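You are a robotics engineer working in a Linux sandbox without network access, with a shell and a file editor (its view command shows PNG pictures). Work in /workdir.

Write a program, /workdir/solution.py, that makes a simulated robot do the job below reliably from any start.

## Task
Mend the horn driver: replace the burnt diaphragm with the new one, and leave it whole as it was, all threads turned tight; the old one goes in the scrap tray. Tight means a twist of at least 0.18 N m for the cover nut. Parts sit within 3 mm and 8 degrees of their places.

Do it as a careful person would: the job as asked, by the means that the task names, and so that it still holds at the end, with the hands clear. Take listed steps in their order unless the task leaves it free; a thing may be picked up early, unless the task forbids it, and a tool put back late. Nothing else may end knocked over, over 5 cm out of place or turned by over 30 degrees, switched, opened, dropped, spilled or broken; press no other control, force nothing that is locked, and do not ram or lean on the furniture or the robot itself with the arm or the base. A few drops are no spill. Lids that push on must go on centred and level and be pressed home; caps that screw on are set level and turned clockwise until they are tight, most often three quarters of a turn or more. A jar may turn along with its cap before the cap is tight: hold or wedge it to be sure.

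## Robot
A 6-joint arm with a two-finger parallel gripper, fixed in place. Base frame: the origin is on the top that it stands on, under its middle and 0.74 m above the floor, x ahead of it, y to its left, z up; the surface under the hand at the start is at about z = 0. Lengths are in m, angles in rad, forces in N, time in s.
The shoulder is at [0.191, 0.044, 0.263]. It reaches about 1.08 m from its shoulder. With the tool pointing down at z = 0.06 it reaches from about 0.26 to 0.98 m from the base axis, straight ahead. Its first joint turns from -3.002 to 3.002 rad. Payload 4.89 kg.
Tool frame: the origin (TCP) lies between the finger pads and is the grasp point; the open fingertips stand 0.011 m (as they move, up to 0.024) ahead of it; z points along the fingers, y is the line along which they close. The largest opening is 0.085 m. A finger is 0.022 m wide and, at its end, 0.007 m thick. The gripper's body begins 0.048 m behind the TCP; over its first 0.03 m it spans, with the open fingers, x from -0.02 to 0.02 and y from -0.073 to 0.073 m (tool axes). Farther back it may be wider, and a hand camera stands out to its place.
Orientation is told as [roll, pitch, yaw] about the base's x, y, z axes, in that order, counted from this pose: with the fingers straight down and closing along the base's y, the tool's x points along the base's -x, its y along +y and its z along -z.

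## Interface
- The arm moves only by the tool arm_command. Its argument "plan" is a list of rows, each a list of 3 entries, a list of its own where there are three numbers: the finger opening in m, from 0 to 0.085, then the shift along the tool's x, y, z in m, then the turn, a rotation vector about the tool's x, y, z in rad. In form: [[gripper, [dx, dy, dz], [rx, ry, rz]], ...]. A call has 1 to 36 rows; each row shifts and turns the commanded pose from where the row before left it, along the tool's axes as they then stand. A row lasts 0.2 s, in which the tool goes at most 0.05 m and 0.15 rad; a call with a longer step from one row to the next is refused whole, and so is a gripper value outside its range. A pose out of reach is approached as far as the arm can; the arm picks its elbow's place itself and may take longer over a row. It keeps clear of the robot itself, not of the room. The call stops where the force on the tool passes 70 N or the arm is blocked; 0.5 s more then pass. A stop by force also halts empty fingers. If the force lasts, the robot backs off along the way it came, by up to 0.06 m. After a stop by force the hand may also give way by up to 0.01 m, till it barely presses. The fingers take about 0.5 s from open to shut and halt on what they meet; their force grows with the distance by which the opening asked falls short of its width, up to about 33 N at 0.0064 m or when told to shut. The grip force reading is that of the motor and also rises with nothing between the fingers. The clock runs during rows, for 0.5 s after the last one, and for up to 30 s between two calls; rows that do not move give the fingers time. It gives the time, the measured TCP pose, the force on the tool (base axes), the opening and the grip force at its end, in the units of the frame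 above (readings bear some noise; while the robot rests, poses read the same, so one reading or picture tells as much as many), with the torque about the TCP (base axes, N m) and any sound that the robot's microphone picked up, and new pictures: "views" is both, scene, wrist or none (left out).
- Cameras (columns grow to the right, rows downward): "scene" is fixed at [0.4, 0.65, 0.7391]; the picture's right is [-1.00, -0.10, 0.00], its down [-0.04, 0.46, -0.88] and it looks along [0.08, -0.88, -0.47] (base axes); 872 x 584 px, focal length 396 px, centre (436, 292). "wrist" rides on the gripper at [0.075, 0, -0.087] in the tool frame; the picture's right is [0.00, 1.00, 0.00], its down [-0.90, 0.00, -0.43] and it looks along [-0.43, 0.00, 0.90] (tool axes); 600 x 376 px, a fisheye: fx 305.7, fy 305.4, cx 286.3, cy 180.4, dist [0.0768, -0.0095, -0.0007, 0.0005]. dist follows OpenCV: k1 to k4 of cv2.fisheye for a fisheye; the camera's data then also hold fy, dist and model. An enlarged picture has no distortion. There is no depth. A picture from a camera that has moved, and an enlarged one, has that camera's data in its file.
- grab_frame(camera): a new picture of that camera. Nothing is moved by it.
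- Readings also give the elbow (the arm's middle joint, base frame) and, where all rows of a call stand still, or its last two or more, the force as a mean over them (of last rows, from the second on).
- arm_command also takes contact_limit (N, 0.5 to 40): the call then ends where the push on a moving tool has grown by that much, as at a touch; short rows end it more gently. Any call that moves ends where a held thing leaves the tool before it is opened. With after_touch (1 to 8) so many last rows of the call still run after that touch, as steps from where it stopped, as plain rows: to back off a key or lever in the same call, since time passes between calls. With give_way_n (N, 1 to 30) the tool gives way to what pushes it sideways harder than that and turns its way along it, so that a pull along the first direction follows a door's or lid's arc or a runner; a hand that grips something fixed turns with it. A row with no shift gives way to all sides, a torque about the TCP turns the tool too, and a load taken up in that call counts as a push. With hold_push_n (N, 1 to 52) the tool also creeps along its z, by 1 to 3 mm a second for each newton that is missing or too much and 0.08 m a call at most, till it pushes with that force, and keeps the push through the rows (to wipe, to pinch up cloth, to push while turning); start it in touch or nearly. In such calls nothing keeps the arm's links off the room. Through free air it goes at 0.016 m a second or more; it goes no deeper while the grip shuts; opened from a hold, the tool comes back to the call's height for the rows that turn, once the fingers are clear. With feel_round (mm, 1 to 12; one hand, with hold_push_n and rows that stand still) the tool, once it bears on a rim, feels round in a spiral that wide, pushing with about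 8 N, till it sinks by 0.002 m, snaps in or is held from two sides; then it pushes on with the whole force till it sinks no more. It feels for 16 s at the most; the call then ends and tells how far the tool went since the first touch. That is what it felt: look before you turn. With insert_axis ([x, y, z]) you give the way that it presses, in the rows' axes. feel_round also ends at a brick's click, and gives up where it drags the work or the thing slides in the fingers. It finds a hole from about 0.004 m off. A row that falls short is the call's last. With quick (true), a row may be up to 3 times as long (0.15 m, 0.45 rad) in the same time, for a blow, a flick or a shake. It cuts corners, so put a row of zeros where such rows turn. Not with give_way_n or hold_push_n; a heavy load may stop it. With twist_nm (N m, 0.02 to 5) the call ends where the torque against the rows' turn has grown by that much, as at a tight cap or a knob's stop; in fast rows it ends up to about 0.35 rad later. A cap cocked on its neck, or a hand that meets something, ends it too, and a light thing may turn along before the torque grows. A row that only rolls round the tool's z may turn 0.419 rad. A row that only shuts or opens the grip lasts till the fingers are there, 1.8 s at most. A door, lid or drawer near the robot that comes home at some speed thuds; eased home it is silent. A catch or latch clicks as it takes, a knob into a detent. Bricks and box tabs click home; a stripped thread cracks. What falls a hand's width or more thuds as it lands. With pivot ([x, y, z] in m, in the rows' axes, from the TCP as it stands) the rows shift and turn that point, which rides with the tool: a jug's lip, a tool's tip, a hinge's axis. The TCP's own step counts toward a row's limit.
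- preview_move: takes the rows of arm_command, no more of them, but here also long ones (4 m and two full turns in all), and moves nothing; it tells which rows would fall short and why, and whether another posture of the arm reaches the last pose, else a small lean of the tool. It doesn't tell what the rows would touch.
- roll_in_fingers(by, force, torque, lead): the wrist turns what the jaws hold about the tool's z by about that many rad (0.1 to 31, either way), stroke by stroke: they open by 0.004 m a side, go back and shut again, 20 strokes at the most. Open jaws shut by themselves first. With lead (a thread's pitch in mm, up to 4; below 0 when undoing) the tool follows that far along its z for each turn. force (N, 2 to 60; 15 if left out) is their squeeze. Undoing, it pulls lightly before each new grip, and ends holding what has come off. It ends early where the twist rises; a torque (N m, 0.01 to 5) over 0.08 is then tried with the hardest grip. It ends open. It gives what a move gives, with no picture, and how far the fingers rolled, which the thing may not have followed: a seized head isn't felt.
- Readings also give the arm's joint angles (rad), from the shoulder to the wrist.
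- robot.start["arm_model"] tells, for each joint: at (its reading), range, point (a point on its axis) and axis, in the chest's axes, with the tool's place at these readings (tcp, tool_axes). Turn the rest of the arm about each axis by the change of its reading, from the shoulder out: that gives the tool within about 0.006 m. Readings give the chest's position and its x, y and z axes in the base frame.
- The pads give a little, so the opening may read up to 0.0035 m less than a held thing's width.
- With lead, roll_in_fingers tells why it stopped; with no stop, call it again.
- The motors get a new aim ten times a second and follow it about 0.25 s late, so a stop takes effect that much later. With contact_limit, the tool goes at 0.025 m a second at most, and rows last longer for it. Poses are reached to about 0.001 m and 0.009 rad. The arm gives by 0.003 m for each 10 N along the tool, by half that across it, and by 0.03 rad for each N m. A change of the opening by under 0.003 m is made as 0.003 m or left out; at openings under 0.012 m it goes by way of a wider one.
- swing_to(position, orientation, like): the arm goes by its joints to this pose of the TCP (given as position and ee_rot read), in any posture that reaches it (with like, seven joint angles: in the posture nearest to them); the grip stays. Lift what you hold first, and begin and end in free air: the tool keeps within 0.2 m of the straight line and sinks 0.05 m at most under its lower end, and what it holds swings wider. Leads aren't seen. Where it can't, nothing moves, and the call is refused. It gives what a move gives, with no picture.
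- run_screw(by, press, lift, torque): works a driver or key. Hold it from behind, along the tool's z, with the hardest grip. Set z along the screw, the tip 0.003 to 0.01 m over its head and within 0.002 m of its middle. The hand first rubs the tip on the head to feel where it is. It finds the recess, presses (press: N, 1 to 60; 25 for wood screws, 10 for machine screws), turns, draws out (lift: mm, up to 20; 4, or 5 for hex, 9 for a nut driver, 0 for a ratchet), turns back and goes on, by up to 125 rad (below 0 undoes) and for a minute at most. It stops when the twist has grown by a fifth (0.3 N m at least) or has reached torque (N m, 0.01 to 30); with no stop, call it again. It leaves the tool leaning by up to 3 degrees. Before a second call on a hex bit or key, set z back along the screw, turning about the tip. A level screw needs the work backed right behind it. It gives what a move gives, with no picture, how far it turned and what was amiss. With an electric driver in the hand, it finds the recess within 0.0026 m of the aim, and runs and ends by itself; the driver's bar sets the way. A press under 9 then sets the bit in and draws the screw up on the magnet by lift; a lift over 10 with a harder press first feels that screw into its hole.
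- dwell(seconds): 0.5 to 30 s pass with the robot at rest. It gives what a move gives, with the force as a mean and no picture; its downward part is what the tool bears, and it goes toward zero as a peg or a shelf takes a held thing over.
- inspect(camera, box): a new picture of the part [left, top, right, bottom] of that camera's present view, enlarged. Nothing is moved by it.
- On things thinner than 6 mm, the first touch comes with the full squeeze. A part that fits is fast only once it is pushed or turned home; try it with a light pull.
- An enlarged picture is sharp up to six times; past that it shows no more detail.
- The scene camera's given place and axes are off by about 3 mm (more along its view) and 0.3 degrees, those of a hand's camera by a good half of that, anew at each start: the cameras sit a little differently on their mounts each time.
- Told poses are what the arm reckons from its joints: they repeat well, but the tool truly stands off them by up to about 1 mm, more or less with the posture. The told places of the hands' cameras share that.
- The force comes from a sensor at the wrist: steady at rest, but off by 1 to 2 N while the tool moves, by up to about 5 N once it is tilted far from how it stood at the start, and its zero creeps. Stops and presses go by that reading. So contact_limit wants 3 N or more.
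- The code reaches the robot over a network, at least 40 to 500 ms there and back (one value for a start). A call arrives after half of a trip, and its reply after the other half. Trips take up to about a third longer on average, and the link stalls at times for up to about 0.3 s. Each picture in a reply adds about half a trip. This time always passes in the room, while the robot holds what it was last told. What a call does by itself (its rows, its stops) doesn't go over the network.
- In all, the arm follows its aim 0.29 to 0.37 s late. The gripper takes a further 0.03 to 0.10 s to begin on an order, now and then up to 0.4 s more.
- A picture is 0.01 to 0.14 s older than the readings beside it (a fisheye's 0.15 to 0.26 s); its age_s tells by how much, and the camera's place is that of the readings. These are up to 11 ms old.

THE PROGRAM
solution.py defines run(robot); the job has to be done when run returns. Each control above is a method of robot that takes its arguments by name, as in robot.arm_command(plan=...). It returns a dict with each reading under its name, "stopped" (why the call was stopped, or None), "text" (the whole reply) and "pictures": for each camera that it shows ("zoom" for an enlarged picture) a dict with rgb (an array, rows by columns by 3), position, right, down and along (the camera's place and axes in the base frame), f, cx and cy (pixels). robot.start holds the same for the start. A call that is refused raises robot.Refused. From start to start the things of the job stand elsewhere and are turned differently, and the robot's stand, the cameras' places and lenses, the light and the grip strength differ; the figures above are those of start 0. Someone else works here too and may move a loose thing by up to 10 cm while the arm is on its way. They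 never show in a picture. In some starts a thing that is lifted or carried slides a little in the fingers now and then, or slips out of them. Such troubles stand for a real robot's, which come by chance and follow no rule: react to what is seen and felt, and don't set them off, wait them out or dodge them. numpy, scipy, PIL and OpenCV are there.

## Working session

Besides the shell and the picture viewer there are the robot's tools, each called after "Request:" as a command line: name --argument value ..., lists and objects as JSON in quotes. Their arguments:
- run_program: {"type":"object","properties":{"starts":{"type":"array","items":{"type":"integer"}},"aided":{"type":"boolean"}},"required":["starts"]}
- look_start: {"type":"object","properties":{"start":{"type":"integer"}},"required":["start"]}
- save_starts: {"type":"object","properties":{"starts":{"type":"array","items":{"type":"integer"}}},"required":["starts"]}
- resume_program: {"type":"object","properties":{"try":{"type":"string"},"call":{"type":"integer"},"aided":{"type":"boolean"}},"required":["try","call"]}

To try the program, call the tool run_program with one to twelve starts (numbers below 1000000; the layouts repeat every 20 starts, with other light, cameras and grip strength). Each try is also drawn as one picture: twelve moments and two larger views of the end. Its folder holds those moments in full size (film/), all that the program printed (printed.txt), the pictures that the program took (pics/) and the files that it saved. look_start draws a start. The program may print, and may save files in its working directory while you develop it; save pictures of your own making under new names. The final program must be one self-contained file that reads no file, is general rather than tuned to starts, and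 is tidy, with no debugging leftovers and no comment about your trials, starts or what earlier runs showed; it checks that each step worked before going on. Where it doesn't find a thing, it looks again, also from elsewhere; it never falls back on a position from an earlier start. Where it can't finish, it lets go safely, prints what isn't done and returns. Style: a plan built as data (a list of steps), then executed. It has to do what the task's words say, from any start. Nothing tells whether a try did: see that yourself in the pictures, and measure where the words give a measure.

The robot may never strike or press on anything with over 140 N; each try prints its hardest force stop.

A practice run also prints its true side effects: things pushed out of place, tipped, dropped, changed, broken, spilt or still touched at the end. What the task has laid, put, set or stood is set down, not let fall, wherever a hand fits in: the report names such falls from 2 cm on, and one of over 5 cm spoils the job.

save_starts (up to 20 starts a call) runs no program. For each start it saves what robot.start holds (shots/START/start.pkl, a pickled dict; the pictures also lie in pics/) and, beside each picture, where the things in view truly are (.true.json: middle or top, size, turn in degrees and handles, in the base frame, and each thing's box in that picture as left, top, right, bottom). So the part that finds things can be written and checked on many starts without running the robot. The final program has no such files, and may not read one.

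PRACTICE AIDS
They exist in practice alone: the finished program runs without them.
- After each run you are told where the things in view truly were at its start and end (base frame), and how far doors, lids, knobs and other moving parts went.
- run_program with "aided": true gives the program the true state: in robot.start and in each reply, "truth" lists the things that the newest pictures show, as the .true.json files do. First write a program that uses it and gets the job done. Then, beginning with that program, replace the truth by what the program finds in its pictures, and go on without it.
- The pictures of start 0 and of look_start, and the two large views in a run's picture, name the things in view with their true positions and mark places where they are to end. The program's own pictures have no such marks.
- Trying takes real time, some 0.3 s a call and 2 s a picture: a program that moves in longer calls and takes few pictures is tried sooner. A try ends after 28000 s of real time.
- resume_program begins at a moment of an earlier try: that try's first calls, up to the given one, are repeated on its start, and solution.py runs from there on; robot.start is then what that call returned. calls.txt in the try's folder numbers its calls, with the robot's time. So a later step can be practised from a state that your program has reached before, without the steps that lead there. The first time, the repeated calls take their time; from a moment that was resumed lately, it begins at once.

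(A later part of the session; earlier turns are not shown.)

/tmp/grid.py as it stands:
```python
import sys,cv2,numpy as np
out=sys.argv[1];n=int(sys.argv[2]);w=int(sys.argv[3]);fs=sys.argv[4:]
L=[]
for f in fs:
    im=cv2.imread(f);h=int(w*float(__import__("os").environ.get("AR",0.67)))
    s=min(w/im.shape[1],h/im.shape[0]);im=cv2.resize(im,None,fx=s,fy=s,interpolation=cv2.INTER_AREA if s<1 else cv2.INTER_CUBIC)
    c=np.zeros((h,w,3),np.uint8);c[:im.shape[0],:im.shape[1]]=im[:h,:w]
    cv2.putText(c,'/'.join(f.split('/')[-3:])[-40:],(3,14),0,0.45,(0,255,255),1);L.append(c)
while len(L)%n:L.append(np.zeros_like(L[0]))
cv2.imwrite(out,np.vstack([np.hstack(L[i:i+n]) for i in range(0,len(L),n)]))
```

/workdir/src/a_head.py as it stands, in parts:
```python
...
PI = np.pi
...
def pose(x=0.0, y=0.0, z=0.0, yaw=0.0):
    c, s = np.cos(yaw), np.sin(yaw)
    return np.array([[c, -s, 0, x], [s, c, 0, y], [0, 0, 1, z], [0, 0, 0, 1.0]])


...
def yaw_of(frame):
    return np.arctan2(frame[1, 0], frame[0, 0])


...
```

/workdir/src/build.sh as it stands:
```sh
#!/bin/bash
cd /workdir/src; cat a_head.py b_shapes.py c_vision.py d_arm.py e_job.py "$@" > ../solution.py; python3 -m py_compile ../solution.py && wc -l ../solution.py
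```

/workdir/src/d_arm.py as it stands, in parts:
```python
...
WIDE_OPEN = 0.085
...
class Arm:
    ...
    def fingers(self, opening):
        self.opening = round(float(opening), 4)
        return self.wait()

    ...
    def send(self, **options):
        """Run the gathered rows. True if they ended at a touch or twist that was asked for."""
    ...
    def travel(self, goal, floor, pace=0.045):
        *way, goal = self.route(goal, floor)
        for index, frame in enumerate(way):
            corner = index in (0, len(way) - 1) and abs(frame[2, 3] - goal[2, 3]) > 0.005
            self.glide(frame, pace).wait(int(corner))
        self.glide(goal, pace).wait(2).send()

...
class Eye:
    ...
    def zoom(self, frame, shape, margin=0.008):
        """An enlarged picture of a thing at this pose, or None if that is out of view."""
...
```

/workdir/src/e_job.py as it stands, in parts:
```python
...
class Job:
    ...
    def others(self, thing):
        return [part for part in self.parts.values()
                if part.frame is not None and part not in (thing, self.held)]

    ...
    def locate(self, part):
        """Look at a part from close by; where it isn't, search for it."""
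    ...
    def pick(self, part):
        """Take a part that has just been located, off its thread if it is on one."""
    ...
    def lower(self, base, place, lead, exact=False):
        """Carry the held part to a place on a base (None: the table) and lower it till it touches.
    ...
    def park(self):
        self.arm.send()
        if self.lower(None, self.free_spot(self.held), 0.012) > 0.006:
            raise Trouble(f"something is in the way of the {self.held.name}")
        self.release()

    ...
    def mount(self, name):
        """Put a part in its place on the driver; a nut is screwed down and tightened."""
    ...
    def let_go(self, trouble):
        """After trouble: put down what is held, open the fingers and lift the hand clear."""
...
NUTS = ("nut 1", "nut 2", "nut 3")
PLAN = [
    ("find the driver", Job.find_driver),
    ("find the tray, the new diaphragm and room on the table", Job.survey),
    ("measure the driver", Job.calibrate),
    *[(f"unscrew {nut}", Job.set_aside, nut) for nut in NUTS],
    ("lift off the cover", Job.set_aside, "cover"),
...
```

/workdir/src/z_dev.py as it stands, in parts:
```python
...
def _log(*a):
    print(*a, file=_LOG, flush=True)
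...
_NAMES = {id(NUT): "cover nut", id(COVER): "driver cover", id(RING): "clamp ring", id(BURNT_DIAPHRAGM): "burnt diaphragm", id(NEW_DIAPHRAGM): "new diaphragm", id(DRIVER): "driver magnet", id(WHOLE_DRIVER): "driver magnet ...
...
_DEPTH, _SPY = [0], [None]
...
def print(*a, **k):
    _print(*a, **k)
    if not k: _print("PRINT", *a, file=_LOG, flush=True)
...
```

View /tmp/a.png

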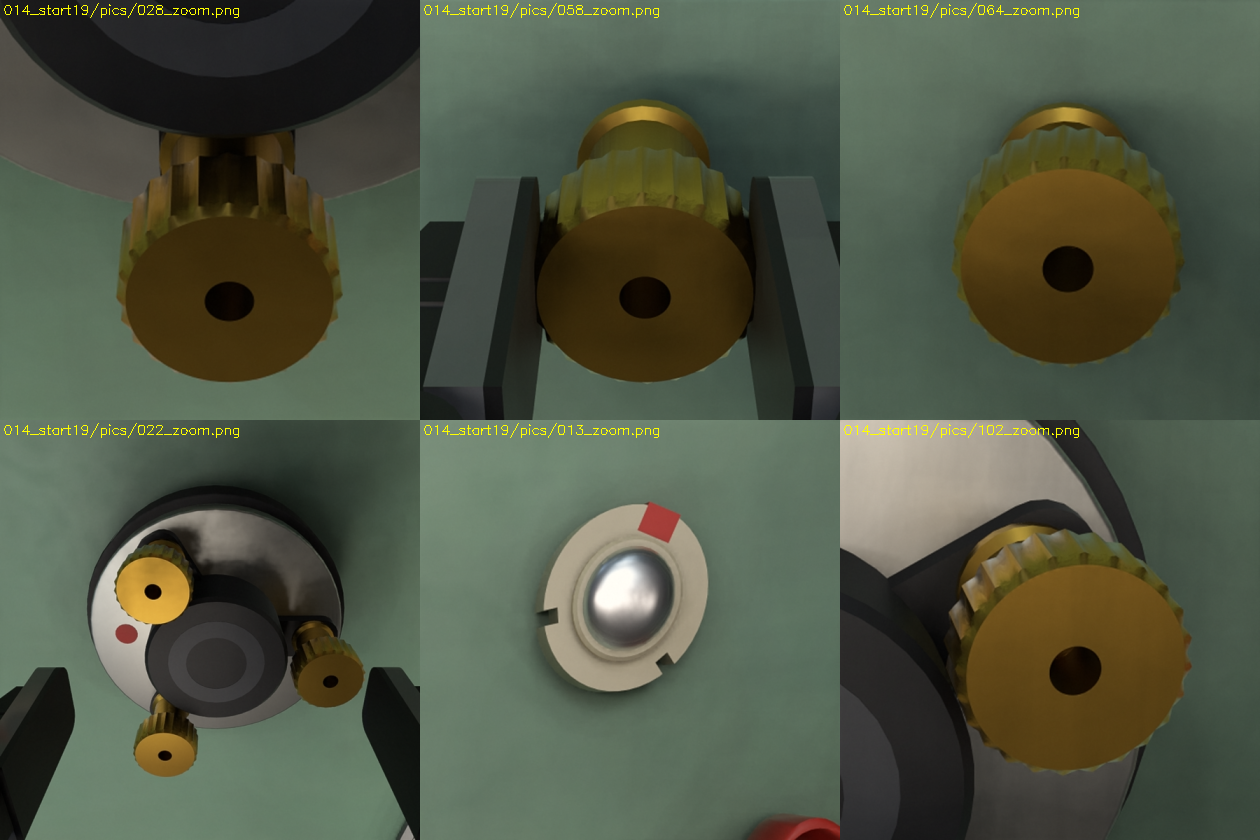

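```bash
cd /workdir && cat > src/h_inject.py <<'E'

import random as _random, json as _json
_JOB = [None]
_init = Job.__init__
def _init2(self, robot):
    _init(self, robot); _JOB[0] = self
Job.__init__ = _init2
def _inject(spy, decide):
    """decide(part name) -> True to drop the part somewhere in this carry"""
    real = spy.r
    rng = _random.Random(int(abs(sum(spy.start["position"])) * 1e4) + int(spy.start["pictures"]["scene"]["rgb"][::7, ::7].sum()) % 9973)
    class R:
        start, Refused = real.start, real.Refused
        def __getattr__(s, name):
            if name != "arm_command": return getattr(real, name)
            def cmd(plan, **k):
                job = _JOB[0]
                way = np.hypot(*np.sum([r[1] for r in plan], 0)[:2])
                if job and job.held and way > 0.05 and len(k) == 1 and decide(job.held.name, rng):
                    n = rng.randrange(0, max(len(plan) - 6, 1))
                    _log("INJECT drop", job.held.name, "row", n, "of", len(plan))
                    wide = min(job.held.width + 0.02, 0.085)
                    plan = plan[:n] + [[wide, *r[1:]] for r in plan[n:n + 4]] + [[wide, [0, 0, 0], [0, 0, 0]]] * 2 + [[plan[0][0], [0, 0, 0], [0, 0, 0]]] * 3
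                    r = dict(real.arm_command(plan=plan[:36], **k)); r["stopped"] = "the held thing left the tool"
                    return r
                return real.arm_command(plan=plan, **k)
            return cmd
    spy.r = R()
E
cat > src/h_drops.py <<'E'

def _drop_and_look(job, name):
    part, arm, spy = job.parts[name], job.arm, _SPY[0]
    try:
        job.locate(part); job.pick(part); arm.send()
        if name == "new diaphragm": job.lower(job.driver, part.seat, part.lead)
        else: job.park()
    except Slipped as t:
        where = arm.hand.copy()
        job.let_go(t)
    except Trouble as t:
        job.let_go(t); return
    else: return
    arm.fingers(WIDE_OPEN)
    nm = _NAMES[id(part.shape)]
    for turn in (0, PI / 2):
        arm.travel(pose(*where[:2, 3], 0.22, yaw_of(job.driver.frame) + turn), lambda p: 0.2)
        job.eye.wide(); n = spy.n
        known = [o.frame for o in job.others(part) if o.shape is part.shape]
        ts = [t for t in spy.truth if t["name"] == nm]
        ts = [t for t in ts if all(np.hypot(*(np.array(t["centre"][:2]) - k[:2, 3])) > 0.006 for k in known)]
        if not ts: _log("DROP", name, "not in view"); continue
        t = ts[0]
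        job.eye.zoom(pose(*t["centre"][:2], t["centre"][2] - 0.012), part.shape, 0.03)
        _log("DROP", _json.dumps(dict(name=name, wide=n, zoom=spy.n, truth=t, driver=job.driver.frame.round(5).tolist(), hand=where[:3, 3].round(4).tolist(), mount=job.eye.camera.mount.round(5).tolist())))
        part.frame = pose(*t["centre"][:2], t["foot_top_z"][0])
def DEV_HOOK(spy):
    _inject(spy, lambda name, rng: True)
    PLAN[3:-1] = [("drop " + n, _drop_and_look, n) for n in NUTS + ("cover", "clamp ring", "burnt diaphragm", "new diaphragm")]
E
src/build.sh z_dev.py h_inject.py h_drops.py
```

```text
1356 ../solution.py
```

Request:
run_program --starts '[20,22,25,26,27,30,31,32]' --aided true

```text
start 20: the program ran to its end; ended at 462 s after 182 calls; force stops 0; side effects: none; picture: runs/015_start20/film.png
truly, at the start (base frame, m): new diaphragm middle [0.446, -0.188, 0.009], turned -1.0 degrees; driver cover middle [0.389, -0.46, 0.052], turned 135.0 degrees; cover nut middle [0.366, -0.482, 0.06], turned 135.0 degrees; cover nut middle [0.437, -0.463, 0.06], turned 135.0 degrees; cover nut middle [0.385, -0.412, 0.06], turned 135.0 degrees; scrap top [0.62, -0.598, 0.004], turned 171.0 degrees
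truly, at the end (base frame, m): new diaphragm middle [0.448, -0.238, 0.009], turned -59.0 degrees; clamp ring middle [0.303, -0.338, 0.005], turned 57.0 degrees; driver cover middle [0.506, -0.232, 0.012], turned 150.0 degrees; cover nut middle [0.31, -0.428, 0.012], turned -61.0 degrees; cover nut middle [0.484, -0.554, 0.016], turned 121.0 degrees; cover nut middle [0.364, -0.324, 0.016], turned 122.0 degrees; burnt diaphragm middle [0.306, -0.388, 0.009], turned 156.0 degrees; scrap top [0.62, -0.598, 0.004], turned 171.0 degrees; driver magnet middle [0.396, -0.452, 0.028], turned 135.0 degrees; scrap tray middle [0.62, -0.598, 0.015], turned 171.0 degrees
The driver is mended and the burnt diaphragm is in the scrap tray.

start 22: the program ran to its end; ended at 559 s after 255 calls; force stops 0; side effects: none; picture: runs/015_start22/film.png
truly, at the start (base frame, m): new diaphragm middle [0.559, -0.481, 0.009], turned -5.0 degrees; driver cover middle [0.46, -0.389, 0.052], turned 135.0 degrees; cover nut middle [0.437, -0.412, 0.06], turned 135.0 degrees; cover nut middle [0.507, -0.393, 0.06], turned 135.0 degrees; cover nut middle [0.456, -0.341, 0.06], turned 135.0 degrees; scrap top [0.656, -0.672, 0.004], turned 175.0 degrees; driver leaflet middle [0.293, -0.697, 0.133], turned 139.0 degrees; stock carton middle [-0.184, -0.297, 0.07], turned 140.0 degrees
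truly, at the end (base frame, m): new diaphragm middle [0.524, -0.521, 0.009], turned 162.0 degrees; driver cover middle [0.46, -0.388, 0.052], turned 135.0 degrees; cover nut middle [0.384, -0.391, 0.016], turned -120.0 degrees; cover nut middle [0.582, -0.312, 0.016], turned 118.0 degrees; cover nut middle [0.432, -0.253, 0.016], turned 116.0 degrees; scrap top [0.656, -0.672, 0.004], turned 175.0 degrees; driver magnet middle [0.466, -0.381, 0.028], turned 136.0 degrees; driver leaflet middle [0.293, -0.697, 0.133], turned 139.0 degrees; scrap tray middle [0.656, -0.672, 0.015], turned 175.0 degrees
The driver is mended and the burnt diaphragm is in the scrap tray.

start 25: the program ran to its end; ended at 429 s after 175 calls; force stops 0; side effects: none; picture: runs/015_start25/film.png
truly, at the start (base frame, m): new diaphragm middle [0.519, -0.372, 0.009], turned -63.0 degrees; driver cover middle [0.6, -0.25, 0.052], turned -180.0 degrees; cover nut middle [0.6, -0.282, 0.06], turned -180.0 degrees; cover nut middle [0.636, -0.219, 0.06], turned -180.0 degrees; cover nut middle [0.564, -0.219, 0.06], turned -180.0 degrees; scrap top [0.921, -0.203, 0.004], turned 166.0 degrees; driver leaflet middle [0.656, -0.552, 0.133], turned -180.0 degrees; driver magnet middle [0.6, -0.24, 0.028], turned 180.0 degrees
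truly, at the end (base frame, m): new diaphragm middle [0.579, -0.278, 0.057], turned 119.0 degrees; clamp ring middle [0.653, -0.119, 0.005], turned 134.0 degrees; driver cover middle [0.434, -0.317, 0.012], turned -55.0 degrees; cover nut middle [0.662, -0.28, 0.016], turned -35.0 degrees; cover nut middle [0.709, -0.163, 0.016], turned 178.0 degrees; cover nut middle [0.48, -0.182, 0.016], turned -168.0 degrees; burnt diaphragm middle [0.565, -0.124, 0.009], turned -130.0 degrees; scrap top [0.921, -0.203, 0.004], turned 166.0 degrees; driver magnet middle [0.6, -0.24, 0.028], turned -180.0 degrees; driver leaflet middle [0.656, -0.552, 0.133], turned -180.0 degrees; scrap tray middle [0.921, -0.203, 0.015], turned 166.0 degrees
The driver is mended and the burnt diaphragm is in the scrap tray.

start 26: the program ran to its end; ended at 383 s after 247 calls; force stops 0; side effects: none; picture: runs/015_start26/film.png
truly, at the start (base frame, m): new diaphragm middle [0.091, -0.754, 0.009], turned 158.0 degrees; driver cover middle [0.25, -0.5, 0.052], turned -90.0 degrees; cover nut middle [0.282, -0.5, 0.06], turned -90.0 degrees; cover nut middle [0.219, -0.464, 0.06], turned -90.0 degrees; cover nut middle [0.219, -0.536, 0.06], turned -90.0 degrees; scrap top [0.188, -0.26, 0.004], turned -68.0 degrees
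truly, at the end (base frame, m): new diaphragm middle [0.091, -0.754, 0.009], turned 158.0 degrees; driver cover middle [0.25, -0.5, 0.052], turned -90.0 degrees; cover nut middle [0.282, -0.5, 0.06], turned -90.0 degrees; cover nut middle [0.219, -0.464, 0.06], turned -90.0 degrees; cover nut middle [0.219, -0.536, 0.06], turned -90.0 degrees; scrap top [0.188, -0.26, 0.004], turned -68.0 degrees
find the driver: the driver was not found
find the driver: the driver was not found
find the driver: the driver was not found
find the driver: the driver was not found
find the driver: the driver was not found
find the driver: the driver was not found
Not done: find the driver; find the tray, the new diaphragm and room on the table; measure the driver; drop nut 1; drop nut 2; drop nut 3; drop cover; drop clamp ring; drop burnt diaphragm; drop new diaphragm.

start 27: the program ran to its end; ended at 496 s after 241 calls; force stops 0; side effects: none; picture: runs/015_start27/film.png
truly, at the start (base frame, m): new diaphragm middle [0.182, -0.768, 0.009], turned -65.0 degrees; driver cover middle [0.2, -0.55, 0.052], turned -90.0 degrees; cover nut middle [0.232, -0.55, 0.06], turned -90.0 degrees; cover nut middle [0.169, -0.514, 0.06], turned -90.0 degrees; cover nut middle [0.169, -0.586, 0.06], turned -90.0 degrees; scrap top [0.222, -0.304, 0.004], turned -88.0 degrees; driver magnet middle [0.19, -0.55, 0.028], turned -90.0 degrees
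truly, at the end (base frame, m): new diaphragm middle [0.182, -0.768, 0.009], turned -65.0 degrees; driver cover middle [0.2, -0.55, 0.052], turned -90.0 degrees; cover nut middle [0.235, -0.575, 0.056], turned 105.0 degrees; cover nut middle [-0.043, -0.618, 0.013], turned 118.0 degrees; cover nut middle [0.169, -0.586, 0.065], turned 134.0 degrees; scrap top [0.222, -0.304, 0.004], turned -88.0 degrees; scrap tray middle [0.222, -0.304, 0.015], turned -88.0 degrees
The driver is mended and the burnt diaphragm is in the scrap tray.

start 30: the program ran to its end; ended at 725 s after 299 calls; force stops 1, the hardest at 70 N; side effects: none; picture: runs/015_start30/film.png
truly, at the start (base frame, m): new diaphragm middle [0.222, -0.576, 0.009], turned 73.0 degrees; driver cover middle [0.25, -0.45, 0.052], turned -90.0 degrees; cover nut middle [0.282, -0.45, 0.06], turned -90.0 degrees; cover nut middle [0.219, -0.414, 0.06], turned -90.0 degrees; cover nut middle [0.219, -0.486, 0.06], turned -90.0 degrees; scrap top [0.305, -0.26, 0.004], turned -70.0 degrees; driver leaflet middle [0.582, -0.39, 0.133], turned -84.0 degrees; scrap tray middle [0.305, -0.26, 0.015], turned -70.0 degrees; driver magnet middle [0.24, -0.45, 0.028], turned -90.0 degrees
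truly, at the end (base frame, m): new diaphragm middle [0.211, -0.628, 0.009], turned 140.0 degrees; driver cover middle [0.25, -0.449, 0.052], turned -90.0 degrees; cover nut middle [0.282, -0.449, 0.065], turned 129.0 degrees; cover nut middle [0.219, -0.413, 0.065], turned 129.0 degrees; cover nut middle [0.039, -0.544, 0.013], turned 1.0 degrees; scrap top [0.305, -0.26, 0.004], turned -70.0 degrees; driver magnet middle [0.24, -0.449, 0.028], turned -90.0 degrees; scrap tray middle [0.305, -0.26, 0.015], turned -70.0 degrees
drop nut 2: a pose is out of reach
The driver is mended and the burnt diaphragm is in the scrap tray.

start 31: the program ran to its end; ended at 744 s after 405 calls; force stops 0; side effects: none; picture: runs/015_start31/film.png
truly, at the start (base frame, m): new diaphragm middle [0.133, -0.696, 0.009], turned 174.0 degrees; driver cover middle [0.15, -0.55, 0.052], turned -90.0 degrees; cover nut middle [0.182, -0.55, 0.06], turned -90.0 degrees; cover nut middle [0.119, -0.514, 0.06], turned -90.0 degrees; cover nut middle [0.119, -0.586, 0.06], turned -90.0 degrees; scrap top [0.171, -0.295, 0.004], turned -60.0 degrees; driver magnet middle [0.14, -0.55, 0.028], turned -90.0 degrees; driver leaflet middle [0.455, -0.525, 0.133], turned -76.0 degrees; scrap tray middle [0.171, -0.295, 0.015], turned -60.0 degrees
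truly, at the end (base frame, m): new diaphragm middle [0.119, -0.699, 0.009], turned 174.0 degrees; clamp ring middle [0.051, -0.598, 0.005], turned 97.0 degrees; driver cover middle [0.196, -0.79, 0.012], turned 30.0 degrees; cover nut middle [0.211, -0.631, 0.016], turned 76.0 degrees; cover nut middle [0.094, -0.533, 0.056], turned 126.0 degrees; cover nut middle [0.06, -0.642, 0.016], turned 84.0 degrees; burnt diaphragm middle [0.14, -0.549, 0.049], turned -90.0 degrees; scrap top [0.171, -0.295, 0.004], turned -60.0 degrees; driver magnet middle [0.14, -0.55, 0.028], turned -90.0 degrees; scrap tray middle [0.171, -0.295, 0.015], turned -60.0 degrees
drop cover: a pose is out of reach
drop cover: a pose is out of reach
drop clamp ring: a pose is out of reach
letting go: a pose is out of reach
drop clamp ring: a pose is out of reach
letting go: a pose is out of reach
drop clamp ring: a pose is out of reach
letting go: a pose is out of reach
drop clamp ring: a pose is out of reach
letting go: a pose is out of reach
drop clamp ring: a pose is out of reach
letting go: a pose is out of reach
drop clamp ring: a pose is out of reach
letting go: a pose is out of reach
Not done: drop clamp ring; drop burnt diaphragm; drop new diaphragm.
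take the hand away: a pose is out of reach
letting go: a pose is out of reach
take the hand away: a pose is out of reach
letting go: a pose is out of reach
take the hand away: a pose is out of reach
letting go: a pose is out of reach
take the hand away: a pose is out of reach
letting go: a pose is out of reach
take the hand away: a pose is out of reach
letting go: a pose is out of reach
take the hand away: a pose is out of reach
letting go: a pose is out of reach

start 32: the program ran to its end; ended at 458 s after 191 calls; force stops 0; side effects: none; picture: runs/015_start32/film.png
truly, at the start (base frame, m): new diaphragm middle [0.283, -0.644, 0.009], turned 121.0 degrees; driver cover middle [0.248, -0.53, 0.052], turned 135.0 degrees; cover nut middle [0.225, -0.553, 0.06], turned 135.0 degrees; cover nut middle [0.295, -0.534, 0.06], turned 135.0 degrees; cover nut middle [0.244, -0.483, 0.06], turned 135.0 degrees; scrap top [0.485, -0.754, 0.004], turned 135.0 degrees; driver magnet middle [0.255, -0.523, 0.028], turned 135.0 degrees
truly, at the end (base frame, m): new diaphragm middle [0.283, -0.644, 0.009], turned 121.0 degrees; driver cover middle [0.247, -0.53, 0.052], turned 135.0 degrees; cover nut middle [0.179, -0.479, 0.016], turned -122.0 degrees; cover nut middle [0.385, -0.555, 0.016], turned 138.0 degrees; cover nut middle [0.194, -0.405, 0.016], turned 143.0 degrees; scrap top [0.485, -0.754, 0.004], turned 135.0 degrees; driver magnet middle [0.255, -0.523, 0.028], turned 135.0 degrees
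The driver is mended and the burnt diaphragm is in the scrap tray.
```

```bash
cd /workdir; cat > dev/drops.py <<'E'
import json,glob
def drops(pat='/workdir/runs/015_start*'):
    out=[]
    for d in sorted(glob.glob(pat)):
        for l in open(d+'/log.txt'):
            if l.startswith('DROP {'):
                j=json.loads(l[5:]); j['dir']=d; out.append(j)
    return out
if __name__=='__main__':
    import numpy as np
    last=None
    for j in drops():
        t=j['truth']; k=(j['dir'],j['name'])
        if k==last: continue
        last=k; D=np.array(j['driver'])
        print(j['dir'][-7:],j['name'],j['zoom'],'hand z',j['hand'][2],'r_drv %.3f'%np.hypot(*(np.array(t['centre'][:2])-D[:2,3])),'d_hand %.3f'%np.hypot(*(np.array(t['centre'][:2])-j['hand'][:2])),'tilt',t['tilt'],t['foot_top_z'])
E
python3 dev/drops.py; echo; head -24 runs/015_start26/log.txt | cut -c1-170; grep -h "TRUTH MOVED\|not in view" runs/015_start*/log.txt | cut -c1-100 | grep -v "new dia"
```

```text
start20 nut 1 49 hand z 0.1297 r_drv 0.090 d_hand 0.019 tilt 79 [-0.007, 0.03]
start20 cover 122 hand z 0.0691 r_drv 0.196 d_hand 0.052 tilt 180 [0.0, 0.024]
start20 clamp ring 140 hand z 0.0777 r_drv 0.019 d_hand 0.100 tilt 26 [0.038, 0.073]
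start20 burnt diaphragm 159 hand z 0.0648 r_drv 0.111 d_hand 0.047 tilt 0 [0.0, 0.018]
start20 new diaphragm 178 hand z 0.0645 r_drv 0.220 d_hand 0.057 tilt 0 [0.0, 0.018]
start22 nut 1 45 hand z 0.13 r_drv 0.083 d_hand 0.013 tilt 0 [0.0, 0.031]
start22 cover 112 hand z 0.0976 r_drv 0.009 d_hand 0.074 tilt 0 [0.04, 0.064]
start22 new diaphragm 245 hand z 0.0964 r_drv 0.151 d_hand 0.139 tilt 180 [0.0, 0.018]
start25 nut 1 45 hand z 0.1296 r_drv 0.073 d_hand 0.016 tilt 0 [0.0, 0.031]
start25 cover 112 hand z 0.0734 r_drv 0.183 d_hand 0.060 tilt 180 [0.0, 0.024]
start25 clamp ring 133 hand z 0.0646 r_drv 0.132 d_hand 0.017 tilt 180 [0.0, 0.01]
start25 burnt diaphragm 154 hand z 0.0758 r_drv 0.121 d_hand 0.016 tilt 180 [0.0, 0.018]
start25 new diaphragm 171 hand z 0.0874 r_drv 0.044 d_hand 0.021 tilt 21 [0.036, 0.078]
start27 nut 1 46 hand z 0.1299 r_drv 0.051 d_hand 0.047 tilt 0 [0.04, 0.071]
start27 nut 2 76 hand z 0.1294 r_drv 0.042 d_hand 0.035 tilt 0 [0.05, 0.081]
start27 nut 3 107 hand z 0.1343 r_drv 0.242 d_hand 0.174 tilt 90 [-0.003, 0.029]
start30 nut 1 43 hand z 0.1294 r_drv 0.041 d_hand 0.037 tilt 0 [0.05, 0.081]
start30 nut 2 72 hand z 0.1339 r_drv 0.223 d_hand 0.147 tilt 90 [-0.006, 0.031]
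start30 nut 3 165 hand z 0.1347 r_drv 0.042 d_hand 0.016 tilt 0 [0.05, 0.081]
start30 new diaphragm 288 hand z 0.1128 r_drv 0.182 d_hand 0.125 tilt 0 [0.0, 0.018]
start31 nut 1 44 hand z 0.1088 r_drv 0.108 d_hand 0.030 tilt 0 [0.0, 0.031]
start31 nut 2 72 hand z 0.0791 r_drv 0.121 d_hand 0.013 tilt 0 [0.0, 0.031]
start31 nut 3 105 hand z 0.1177 r_drv 0.049 d_hand 0.056 tilt 0 [0.04, 0.071]
start31 cover 138 hand z 0.0712 r_drv 0.159 d_hand 0.098 tilt 0 [0.0, 0.024]
start32 nut 1 45 hand z 0.1294 r_drv 0.088 d_hand 0.019 tilt 0 [0.0, 0.031]
start32 cover 118 hand z 0.0977 r_drv 0.010 d_hand 0.087 tilt 0 [0.04, 0.064]

===== find the driver 0.0
       search driver magnet (0.2435 -0.5012 0.0000 yaw 179.7 tilt 0.0) e0.83 b0.80 a1.00 
       search driver magnet (0.2426 -0.4994 0.0000 yaw 178.6 tilt 0.0) e0.08 b0.86 a0.46 
HUNT driver  
   1 arm_ 3  t 6.6 [-0.1876, -0.7527, 0.3152] [0.0, 0.0, 0.0] F [-0.2, 0.0, 0.0] Tz 0.01 gap 0.0851 q6 -2.059 out of reach, approached as far as the arm can: row 3 (row 3
   2 dwel 0 {'seconds': 0.5} t 8.1 [-0.1876, -0.7527, 0.3151] [0.0, 0.0, 0.0] F [-0.15, 0.11, 0.03] Tz 0.01 gap 0.0851 q6 -2.059 
   3 arm_ 1  t 9.5 [-0.1876, -0.7527, 0.3151] [0.0, 0.0, 0.0] F [-0.4, 0.2, 0.1] Tz 0.01 gap 0.0851 q6 -2.059 out of reach, approached as far as the arm can: row 1 (row 1
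   4 dwel 0 {'seconds': 0.5} t 11.0 [-0.1876, -0.7527, 0.3151] [0.0, 0.0, 0.0] F [-0.18, 0.14, 0.04] Tz 0.01 gap 0.0851 q6 -2.059 
   5 arm_ 1  t 12.4 [-0.1876, -0.7527, 0.3151] [0.0, 0.0, 0.0] F [-0.4, 0.3, 0.1] Tz 0.0 gap 0.0851 q6 -2.059 out of reach, approached as far as the arm can: row 1 (row 1
   6 dwel 0 {'seconds': 0.5} t 13.8 [-0.1876, -0.7527, 0.3151] [0.0, 0.0, 0.0] F [-0.22, 0.19, 0.01] Tz 0.01 gap 0.0851 q6 -2.059 
   7 arm_ 1  t 15.2 [-0.1876, -0.7527, 0.3151] [0.0, 0.0, 0.0] F [-0.4, 0.0, -0.2] Tz 0.0 gap 0.0851 q6 -2.059 out of reach, approached as far as the arm can: row 1 (row 
   8 dwel 0 {'seconds': 0.5} t 16.7 [-0.1876, -0.7527, 0.3151] [0.0, 0.0, 0.0] F [-0.21, 0.18, 0.08] Tz 0.01 gap 0.0851 q6 -2.059 
   9 arm_ 1  t 18.1 [-0.1876, -0.7527, 0.3151] [0.0, 0.0, 0.0] F [-0.2, 0.2, -0.1] Tz 0.0 gap 0.0851 q6 -2.059 out of reach, approached as far as the arm can: row 1 (row 
   10 dwel 0 {'seconds': 0.5} t 19.5 [-0.1876, -0.7527, 0.3151] [0.0, 0.0, 0.0] F [-0.19, 0.21, 0.05] Tz 0.01 gap 0.0851 q6 -2.059 
   11 arm_ 1  t 20.9 [-0.1876, -0.7527, 0.3151] [0.0, 0.0, 0.0] F [0.0, 0.2, -0.1] Tz 0.01 gap 0.0851 q6 -2.059 out of reach, approached as far as the arm can: row 1 (row
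   12 dwel 0 {'seconds': 0.5} t 22.4 [-0.1876, -0.7527, 0.3151] [0.0, 0.0, 0.0] F [-0.2, 0.19, 0.06] Tz 0.01 gap 0.0851 q6 -2.059 
   13 arm_ 1  t 23.7 [-0.1876, -0.7527, 0.3151] [0.0, 0.0, 0.0] F [-0.2, 0.5, -0.1] Tz 0.01 gap 0.0851 q6 -2.059 out of reach, approached as far as the arm can: row 1 (ro
   14 dwel 0 {'seconds': 0.5} t 25.1 [-0.1876, -0.7527, 0.3151] [0.0, 0.0, 0.0] F [-0.14, 0.22, 0.03] Tz 0.01 gap 0.0851 q6 -2.059 
   15 arm_ 1  t 26.5 [-0.1876, -0.7527, 0.3151] [0.0, 0.0, 0.0] F [-0.2, 0.4, 0.1] Tz 0.01 gap 0.0851 q6 -2.059 out of reach, approached as far as the arm can: row 1 (row
   16 dwel 0 {'seconds': 0.5} t 28.0 [-0.1876, -0.7527, 0.3151] [0.0, 0.0, 0.0] F [-0.15, 0.16, 0.04] Tz 0.01 gap 0.0851 q6 -2.059 
   17 arm_ 1  t 29.4 [-0.1876, -0.7527, 0.3151] [0.0, 0.0, 0.0] F [-0.1, 0.0, 0.2] Tz 0.0 gap 0.0851 q6 -2.059 out of reach, approached as far as the arm can: row 1 (row 
   18 dwel 0 {'seconds': 0.5} t 30.8 [-0.1876, -0.7527, 0.3151] [0.0, 0.0, 0.0] F [-0.21, 0.14, 0.05] Tz 0.01 gap 0.0851 q6 -2.059 
   19 arm_ 1  t 32.2 [-0.1876, -0.7527, 0.3151] [0.0, 0.0, 0.0] F [-0.2, 0.1, 0.1] Tz 0.0 gap 0.0851 q6 -2.059 out of reach, approached as far as the arm can: row 1 (row 
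   20 dwel 0 {'seconds': 0.5} t 33.6 [-0.1876, -0.7527, 0.3151] [0.0, 0.0, 0.0] F [-0.21, 0.11, 0.02] Tz 0.01 gap 0.0851 q6 -2.059 
   TRUTH MOVED driver leaflet [ 0.582 -0.39   0.133] [ 0.621 -0.384  0.133]
   TRUTH MOVED driver leaflet [ 0.622 -0.384  0.133] [ 0.673 -0.355  0.133]
```

```bash
cd /workdir && grep -n -B14 -A3 "70 N\|passed" runs/015_start30/log.txt | grep -v "inspect$" | cut -c1-250 | head -30; echo ....; grep -n -m1 -B8 -A6 "PRINT drop cover" runs/015_start31/log.txt | cut -c1-330; echo ...;  grep -n -m1 -B7 -A4 "PRINT drop clamp" runs/015_start31/log.txt | cut -c1-330
```

```text
200-       search cover nut (0.2322 -0.4371 0.0000 yaw 0.0 tilt 0.0) e0.56 b1.00 a0.83 TRUE [0.219, -0.413] foot 0.045 yaw -180.0 tilt 0
202-       search cover nut (0.2310 -0.4375 0.0000 yaw 0.0 tilt 0.0) e0.48 b1.00 a1.00 TRUE [0.219, -0.413] foot 0.045 yaw -180.0 tilt 0
204-       search cover nut (0.2311 -0.4375 0.0000 yaw 0.0 tilt 0.0) e0.48 b1.00 a1.00 TRUE [0.219, -0.413] foot 0.045 yaw -180.0 tilt 0
206-       search cover nut (0.6177 -0.8604 0.0000 yaw 0.0 tilt 0.0) e0.10 b1.00 a0.58 TRUE [0.282, -0.449] foot 0.05 yaw 39.0 tilt 0
207-   131 arm_ 28  t 339.3 [0.583, -0.5171, 0.3593] [-0.002, -0.002, -0.003] F [-0.24, -0.59, 0.08] Tz -0.02 gap 0.0851 q6 -0.96 
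208-   132 grab_frame
209-       search cover nut (0.6234 -0.5176 0.0000 yaw 0.0 tilt 0.0) e0.57 b0.95 a1.00 TRUE [0.282, -0.449] foot 0.05 yaw 39.0 tilt 0
211-       search cover nut (0.6231 -0.5168 0.0000 yaw 0.0 tilt 0.0) e0.58 b0.69 a1.00 TRUE [0.282, -0.449] foot 0.05 yaw 39.0 tilt 0
212-GRASP nut 2
213-   -> (0.6231 -0.5168 0.0455 yaw 0.0 tilt 0.0)
214:   135 arm_ 36  t 350.2 [0.6233, -0.5193, 0.1536] [-0.002, 0.033, -3.133] F [-35.09, 1.25, 53.25] Tz -0.02 gap 0.0503 q6 2.204 stops so far: 1, the hardest at 70 N | stopped in row 36: the force on the tool passed its limit at 70 N (the readings 
215:   136 dwel 0 {'seconds': 0.5} t 351.6 [0.6228, -0.5192, 0.1536] [0.002, 0.026, -3.135] F [-0.42, -0.44, -0.09] Tz -0.01 gap 0.0533 q6 2.206 stops so far: 1, the hardest at 70 N
216-LET_GO 
217:   137 arm_ 3  t 353.4 [0.6231, -0.5192, 0.1535] [-0.002, 0.002, -3.135] F [-0.4, -0.6, -0.1] Tz -0.02 gap 0.0611 q6 2.213 stops so far: 1, the hardest at 70 N
218-===== drop nut 3 353.4
219-LOCATE nut 3
220-SEE_DRIVER
221:   138 arm_ 29  t 360.4 [0.2407, -0.4501, 0.1346] [0.002, -0.005, 0.0] F [-0.5, -0.52, 0.21] Tz -0.01 gap 0.0503 q6 -1.473 stops so far: 1, the hardest at 70 N
223-   TRUTH MOVED driver leaflet [ 0.622 -0.384  0.133] [ 0.673 -0.355  0.133]
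224-       track driver magnet (0.2409 -0.4491 0.0000 yaw 179.8 tilt 0.0) e0.80 b0.95 a0.83 TRUE [0.24, -0.45] foot 0.0 yaw -180.0 tilt 0
225-MEASURE nut 3
227-       track cover nut (0.2197 -0.4128 0.0455 yaw 179.8 tilt 0.1) e0.88 b1.00 a1.00 TRUE [0.219, -0.413] foot 0.045 yaw -180.0 tilt 0
228-   -> True (0.2201 -0.4127 0.0446 yaw 179.8 tilt 0.0)
229-PICK nut 3
230-GRASP nut 3
231-   -> (0.2201 -0.4127 0.0901 yaw 179.8 tilt 0.0)
232:   142 arm_ 9  t 366.0 [0.22, -0.4134, 0.1079] [0.0, 0.002, 0.0] F [-0.24, -0.66, 0.28] Tz 0.0 gap 0.0363 q6 -1.508 stops so far: 1, the hardest at 70 N
233:   143 arm_ 2  t 367.4 [0.22, -0.4134, 0.1079] [0.0, 0.002, -0.009] F [-0.1, -0.6, 0.4] Tz -0.01 gap 0.0363 q6 -1.499 stops so far: 1, the hardest at 70 N
234:   144 arm_ 2  t 368.9 [0.2203, -0.4118, 0.1072] [0.004, -0.003, -0.002] F [-0.3, -0.5, 0.3] Tz -0.01 gap 0.0363 q6 -1.508 stops so far: 1, the hardest at 70 N
235:   145 arm_ 2  t 370.3 [0.2201, -0.4131, 0.1079] [-0.002, 0.005, -0.002] F [-0.3, -0.8, 0.4] Tz -0.01 gap 0.0363 q6 -1.504 stops so far: 1, the hardest at 70 N
....
207-   135 arm_ 4  t 374.8 [0.2004, -0.7989, 0.1346] [0.0, 0.0, -0.01] F [-0.6, 0.6, -0.4] Tz -0.03 gap 0.0 q6 -1.553 
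208-   136 arm_ 5  t 377.1 [0.2002, -0.7995, 0.2203] [0.0, 0.0, -0.009] F [-0.42, 0.31, -0.28] Tz -0.02 gap 0.0853 q6 -1.553 
209-   137 grab_frame
210-   TRUTH MOVED new diaphragm [ 0.133 -0.696  0.009] [ 0.119 -0.699  0.009]
211-   138 inspect
212-DROP {"name": "cover", "wide": 137, "zoom": 138, "truth": {"name": "driver cover", "centre": [0.186, -0.702, 0.012], "size": [0.097, 0.084, 0.024], "yaw": -87.0, "tilt": 0, "foot_top_z": [0.0, 0.024]}, "driver": [[-0.99998, -0.00625, 0.0, 0.14081], [0.00625, -0.99998, 0.0, -0.54963], [0.0, 0.0, 1.0, 0.0], [0.0, 0.0, 0.0, 1.0
213-   139 arm_ 15  t 381.2 [0.2013, -0.7992, 0.2198] [0.002, 0.0, 1.503] F [-0.7, 0.2, -0.4] Tz -0.01 gap 0.0853 q6 -3.063 out of reach, approached as far as the arm can: row 13 (row 13: joint 6 at its end (1 is at the shoulder); short by 0.001 m and 0.07 rad)
214-   140 dwel 0 {'seconds': 0.5} t 382.4 [0.2012, -0.7992, 0.2198] [0.002, 0.0, 1.501] F [-0.77, 0.24, -0.77] Tz -0.01 gap 0.0853 q6 -3.063 
215:PRINT drop cover: a pose is out of reach
216-LET_GO 
217-   141 arm_ 3  t 383.8 [0.2012, -0.7992, 0.2198] [0.002, 0.0, 1.501] F [-0.7, 0.3, -0.8] Tz -0.01 gap 0.0853 q6 -3.063 
218-LOCATE cover
219-GRASP cover
220-   -> (0.1860 -0.7020 0.0295 yaw 0.0 tilt 0.0)
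221-   143 arm_ 36  t 392.3 [0.187, -0.7075, 0.2198] [0.005, -0.002, -2.883] F [-0.8, -0.3, -0.2] Tz 0.0 gap 0.0673 q6 1.304 
...
321-LOWER   0.012
322-INJECT drop clamp ring row 6 of 13
323-   201 arm_ 13  t 501.2 [-0.0095, -0.5796, 0.0647] [0.005, 0.002, -0.008] F [-0.89, 0.47, -0.57] Tz 0.02 gap 0.0 q6 -1.913 heard: thud
324-   202 dwel 0 {'seconds': 0.5} t 502.4 [-0.0095, -0.5796, 0.0647] [0.005, 0.002, -0.008] F [-0.74, 0.61, -0.56] Tz 0.0 gap 0.0 q6 -1.913 
325-LET_GO 
326-   203 arm_ 5  t 504.1 [-0.0097, -0.5797, 0.117] [0.005, 0.002, -0.008] F [-1.1, 0.3, -0.5] Tz -0.02 gap 0.0 q6 -1.913 out of reach, approached as far as the arm can: row 4 (row 4: the arm would meet the robot's body; short by 0.005 m and 0.0 rad)
327-   204 dwel 0 {'seconds': 0.5} t 505.3 [-0.0097, -0.5798, 0.1169] [0.005, 0.002, -0.008] F [-0.88, 0.06, -0.59] Tz -0.02 gap 0.0 q6 -1.913 
328:PRINT drop clamp ring: a pose is out of reach
329-LET_GO 
330-   205 arm_ 3  t 507.0 [-0.0098, -0.5797, 0.117] [0.002, -0.007, -0.007] F [-0.5, 0.2, -0.3] Tz -0.02 gap 0.008 q6 -1.918 out of reach, approached as far as the arm can: row 3 (row 3: the arm would meet the robot's body; short by 0.018 m and 0.0 rad)
331-   206 dwel 0 {'seconds': 0.5} t 508.2 [-0.0098, -0.5797, 0.1169] [0.002, -0.007, -0.007] F [-0.69, 0.08, -0.35] Tz -0.01 gap 0.008 q6 -1.918 
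332-PRINT letting go: a pose is out of reach
```

```bash
cd /workdir && grep -c "INJECT" runs/015_start*/log.txt | tr '\n' ' '; echo; grep -c "LET_GO" runs/015_start*/log.txt| tr '\n' ' '; echo; grep "TRUTH MOVED new" runs/015_start*/log.txt | cut -c10-120; f(){ python3 - "$1" "$2" <<'E'
import sys,glob
n=int(sys.argv[2]); d='/workdir/runs/015_start'+sys.argv[1]+'/pics/'
print(min(glob.glob(d+'*zoom.png'),key=lambda f:abs(int(f.split('/')[-1][:3])-n-0.1)))
E
}; AR=1 python3 /tmp/grid.py /tmp/a.png 4 340 $(f 20 49) $(f 20 122) $(f 20 140) $(f 22 245) $(f 25 112) $(f 25 133) $(f 25 154) $(f 25 171) $(f 27 46) $(f 27 107) $(f 30 72) $(f 31 105); ls runs/015_start20/pics | grep png | tr '\n' ' '
```

```text
runs/015_start20/log.txt:5 runs/015_start22/log.txt:3 runs/015_start25/log.txt:5 runs/015_start26/log.txt:0 runs/015_start27/log.txt:3 runs/015_start30/log.txt:4 runs/015_start31/log.txt:6 runs/015_start32/log.txt:2 
runs/015_start20/log.txt:5 runs/015_start22/log.txt:5 runs/015_start25/log.txt:5 runs/015_start26/log.txt:6 runs/015_start27/log.txt:7 runs/015_start30/log.txt:9 runs/015_start31/log.txt:25 runs/015_start32/log.txt:5 
start20/log.txt:   TRUTH MOVED new diaphragm [ 0.446 -0.188  0.009] [ 0.448 -0.238  0.009]
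start22/log.txt:   TRUTH MOVED new diaphragm [ 0.559 -0.481  0.009] [ 0.551 -0.555  0.009]
start22/log.txt:   TRUTH MOVED new diaphragm [ 0.551 -0.555  0.009] [ 0.524 -0.521  0.009]
start25/log.txt:   TRUTH MOVED new diaphragm [ 0.519 -0.372  0.009] [ 0.579 -0.278  0.057]
start30/log.txt:   TRUTH MOVED new diaphragm [ 0.222 -0.576  0.009] [ 0.211 -0.628  0.009]
start31/log.txt:   TRUTH MOVED new diaphragm [ 0.133 -0.696  0.009] [ 0.119 -0.699  0.009]
000_scene.png 000_wrist.png 005_wrist.png 006_zoom.png 011_wrist.png 012_zoom.png 013_zoom.png 014_zoom.png 019_wrist.png 020_zoom.png 023_zoom.png 025_zoom.png 028_zoom.png 030_zoom.png 031_zoom.png 067_wrist.png 068_zoom.png 070_wrist.png 071_zoom.png 074_zoom.png 075_zoom.png 105_zoom.png 109_zoom.png 110_zoom.png 133_zoom.png 137_zoom.png 138_zoom.png 153_wrist.png 154_zoom.png 156_wrist.png 157_zoom.png 160_zoom.png 161_zoom.png 172_wrist.png 173_zoom.png 176_wrist.png 177_zoom.png 179_zoom.png 180_zoom.png 193_wrist.png 194_zoom.png 196_wrist.png 197_zoom.png 200_zoom.png 213_wrist.png 214_zoom.png 217_wrist.png 218_zoom.png 
```

View /tmp/a.png

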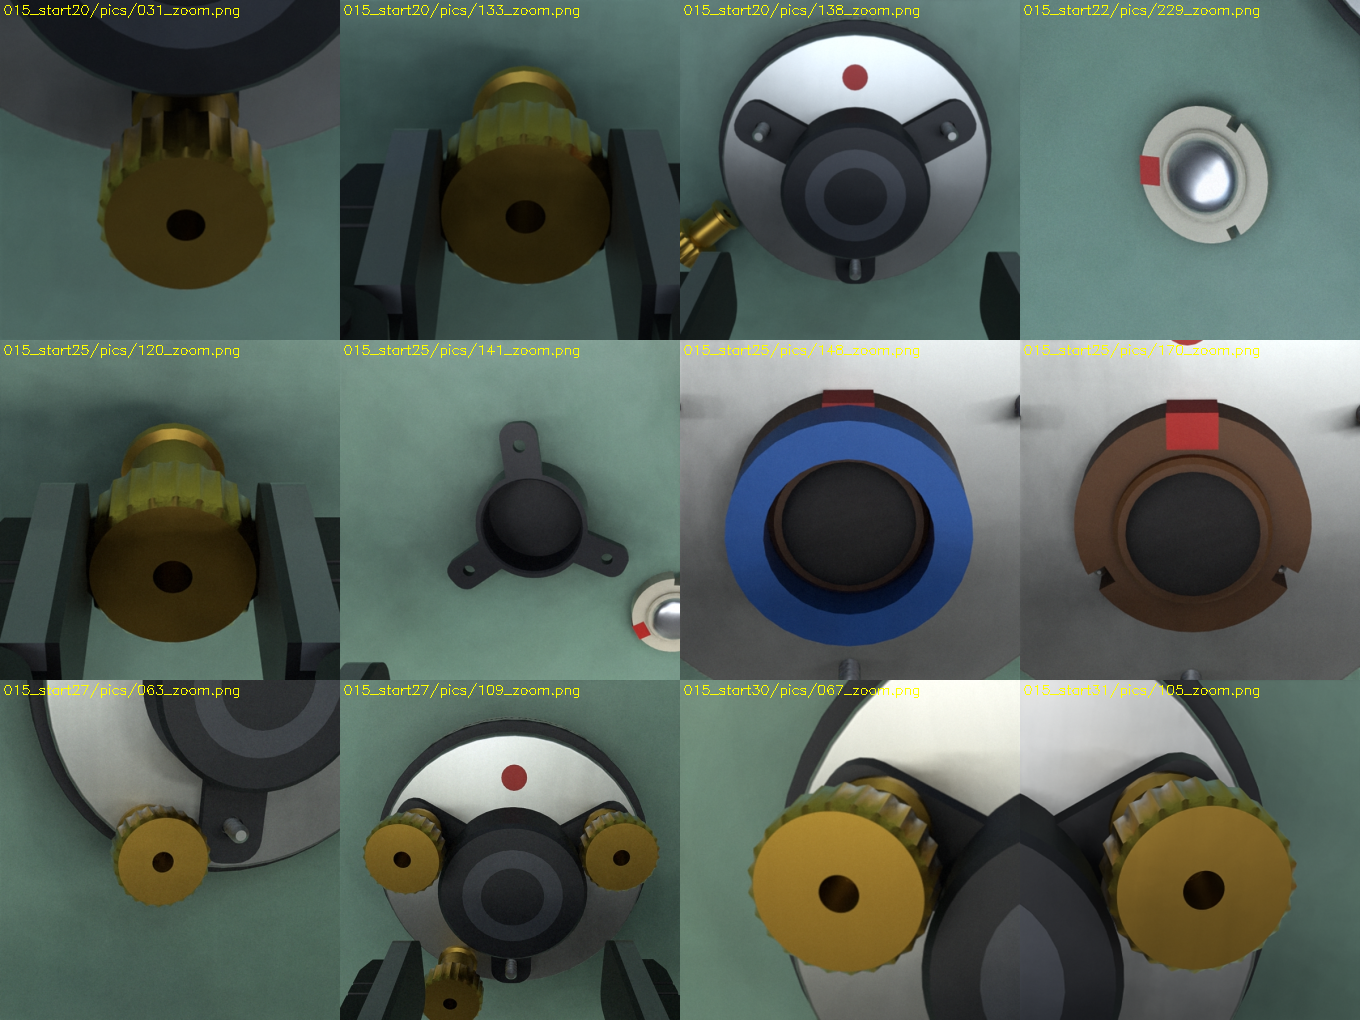

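```bash
cd /workdir && cat > dev/drops.py <<'E'
import json,glob,re
def picmap(d):
    ns=[int(l.split()[0]) for l in open(d+'/log.txt') if re.match(r'\s+\d+ (inspect|grab_frame)',l)]
    fs=sorted([f for f in glob.glob(d+'/pics/*.png') if '/000_' not in f],key=lambda f:int(f.split('/')[-1].split('_')[0]))
    assert len(ns)==len(fs),(d,len(ns),len(fs))
    return dict(zip(ns,fs))
def drops(pat='/workdir/runs/015_start*'):
    out={}
    for d in sorted(glob.glob(pat)):
        L=[json.loads(l[5:]) for l in open(d+'/log.txt') if l.startswith('DROP {')]
        if not L: continue
        m=picmap(d)
        for j in L:
            j['wide'],j['zoom']=m[j['wide']],m[j['zoom']]
            out.setdefault((d[-2:],j['name'],tuple(j['hand'])),[]).append(j)
    return out
if __name__=='__main__':
    print(' '.join(v[0]['zoom'] for k,v in drops().items() if v[0]['truth']['tilt']>5))
E
AR=1 python3 /tmp/grid.py /tmp/a.png 4 340 $(python3 dev/drops.py)
```

```text
(no output)
```

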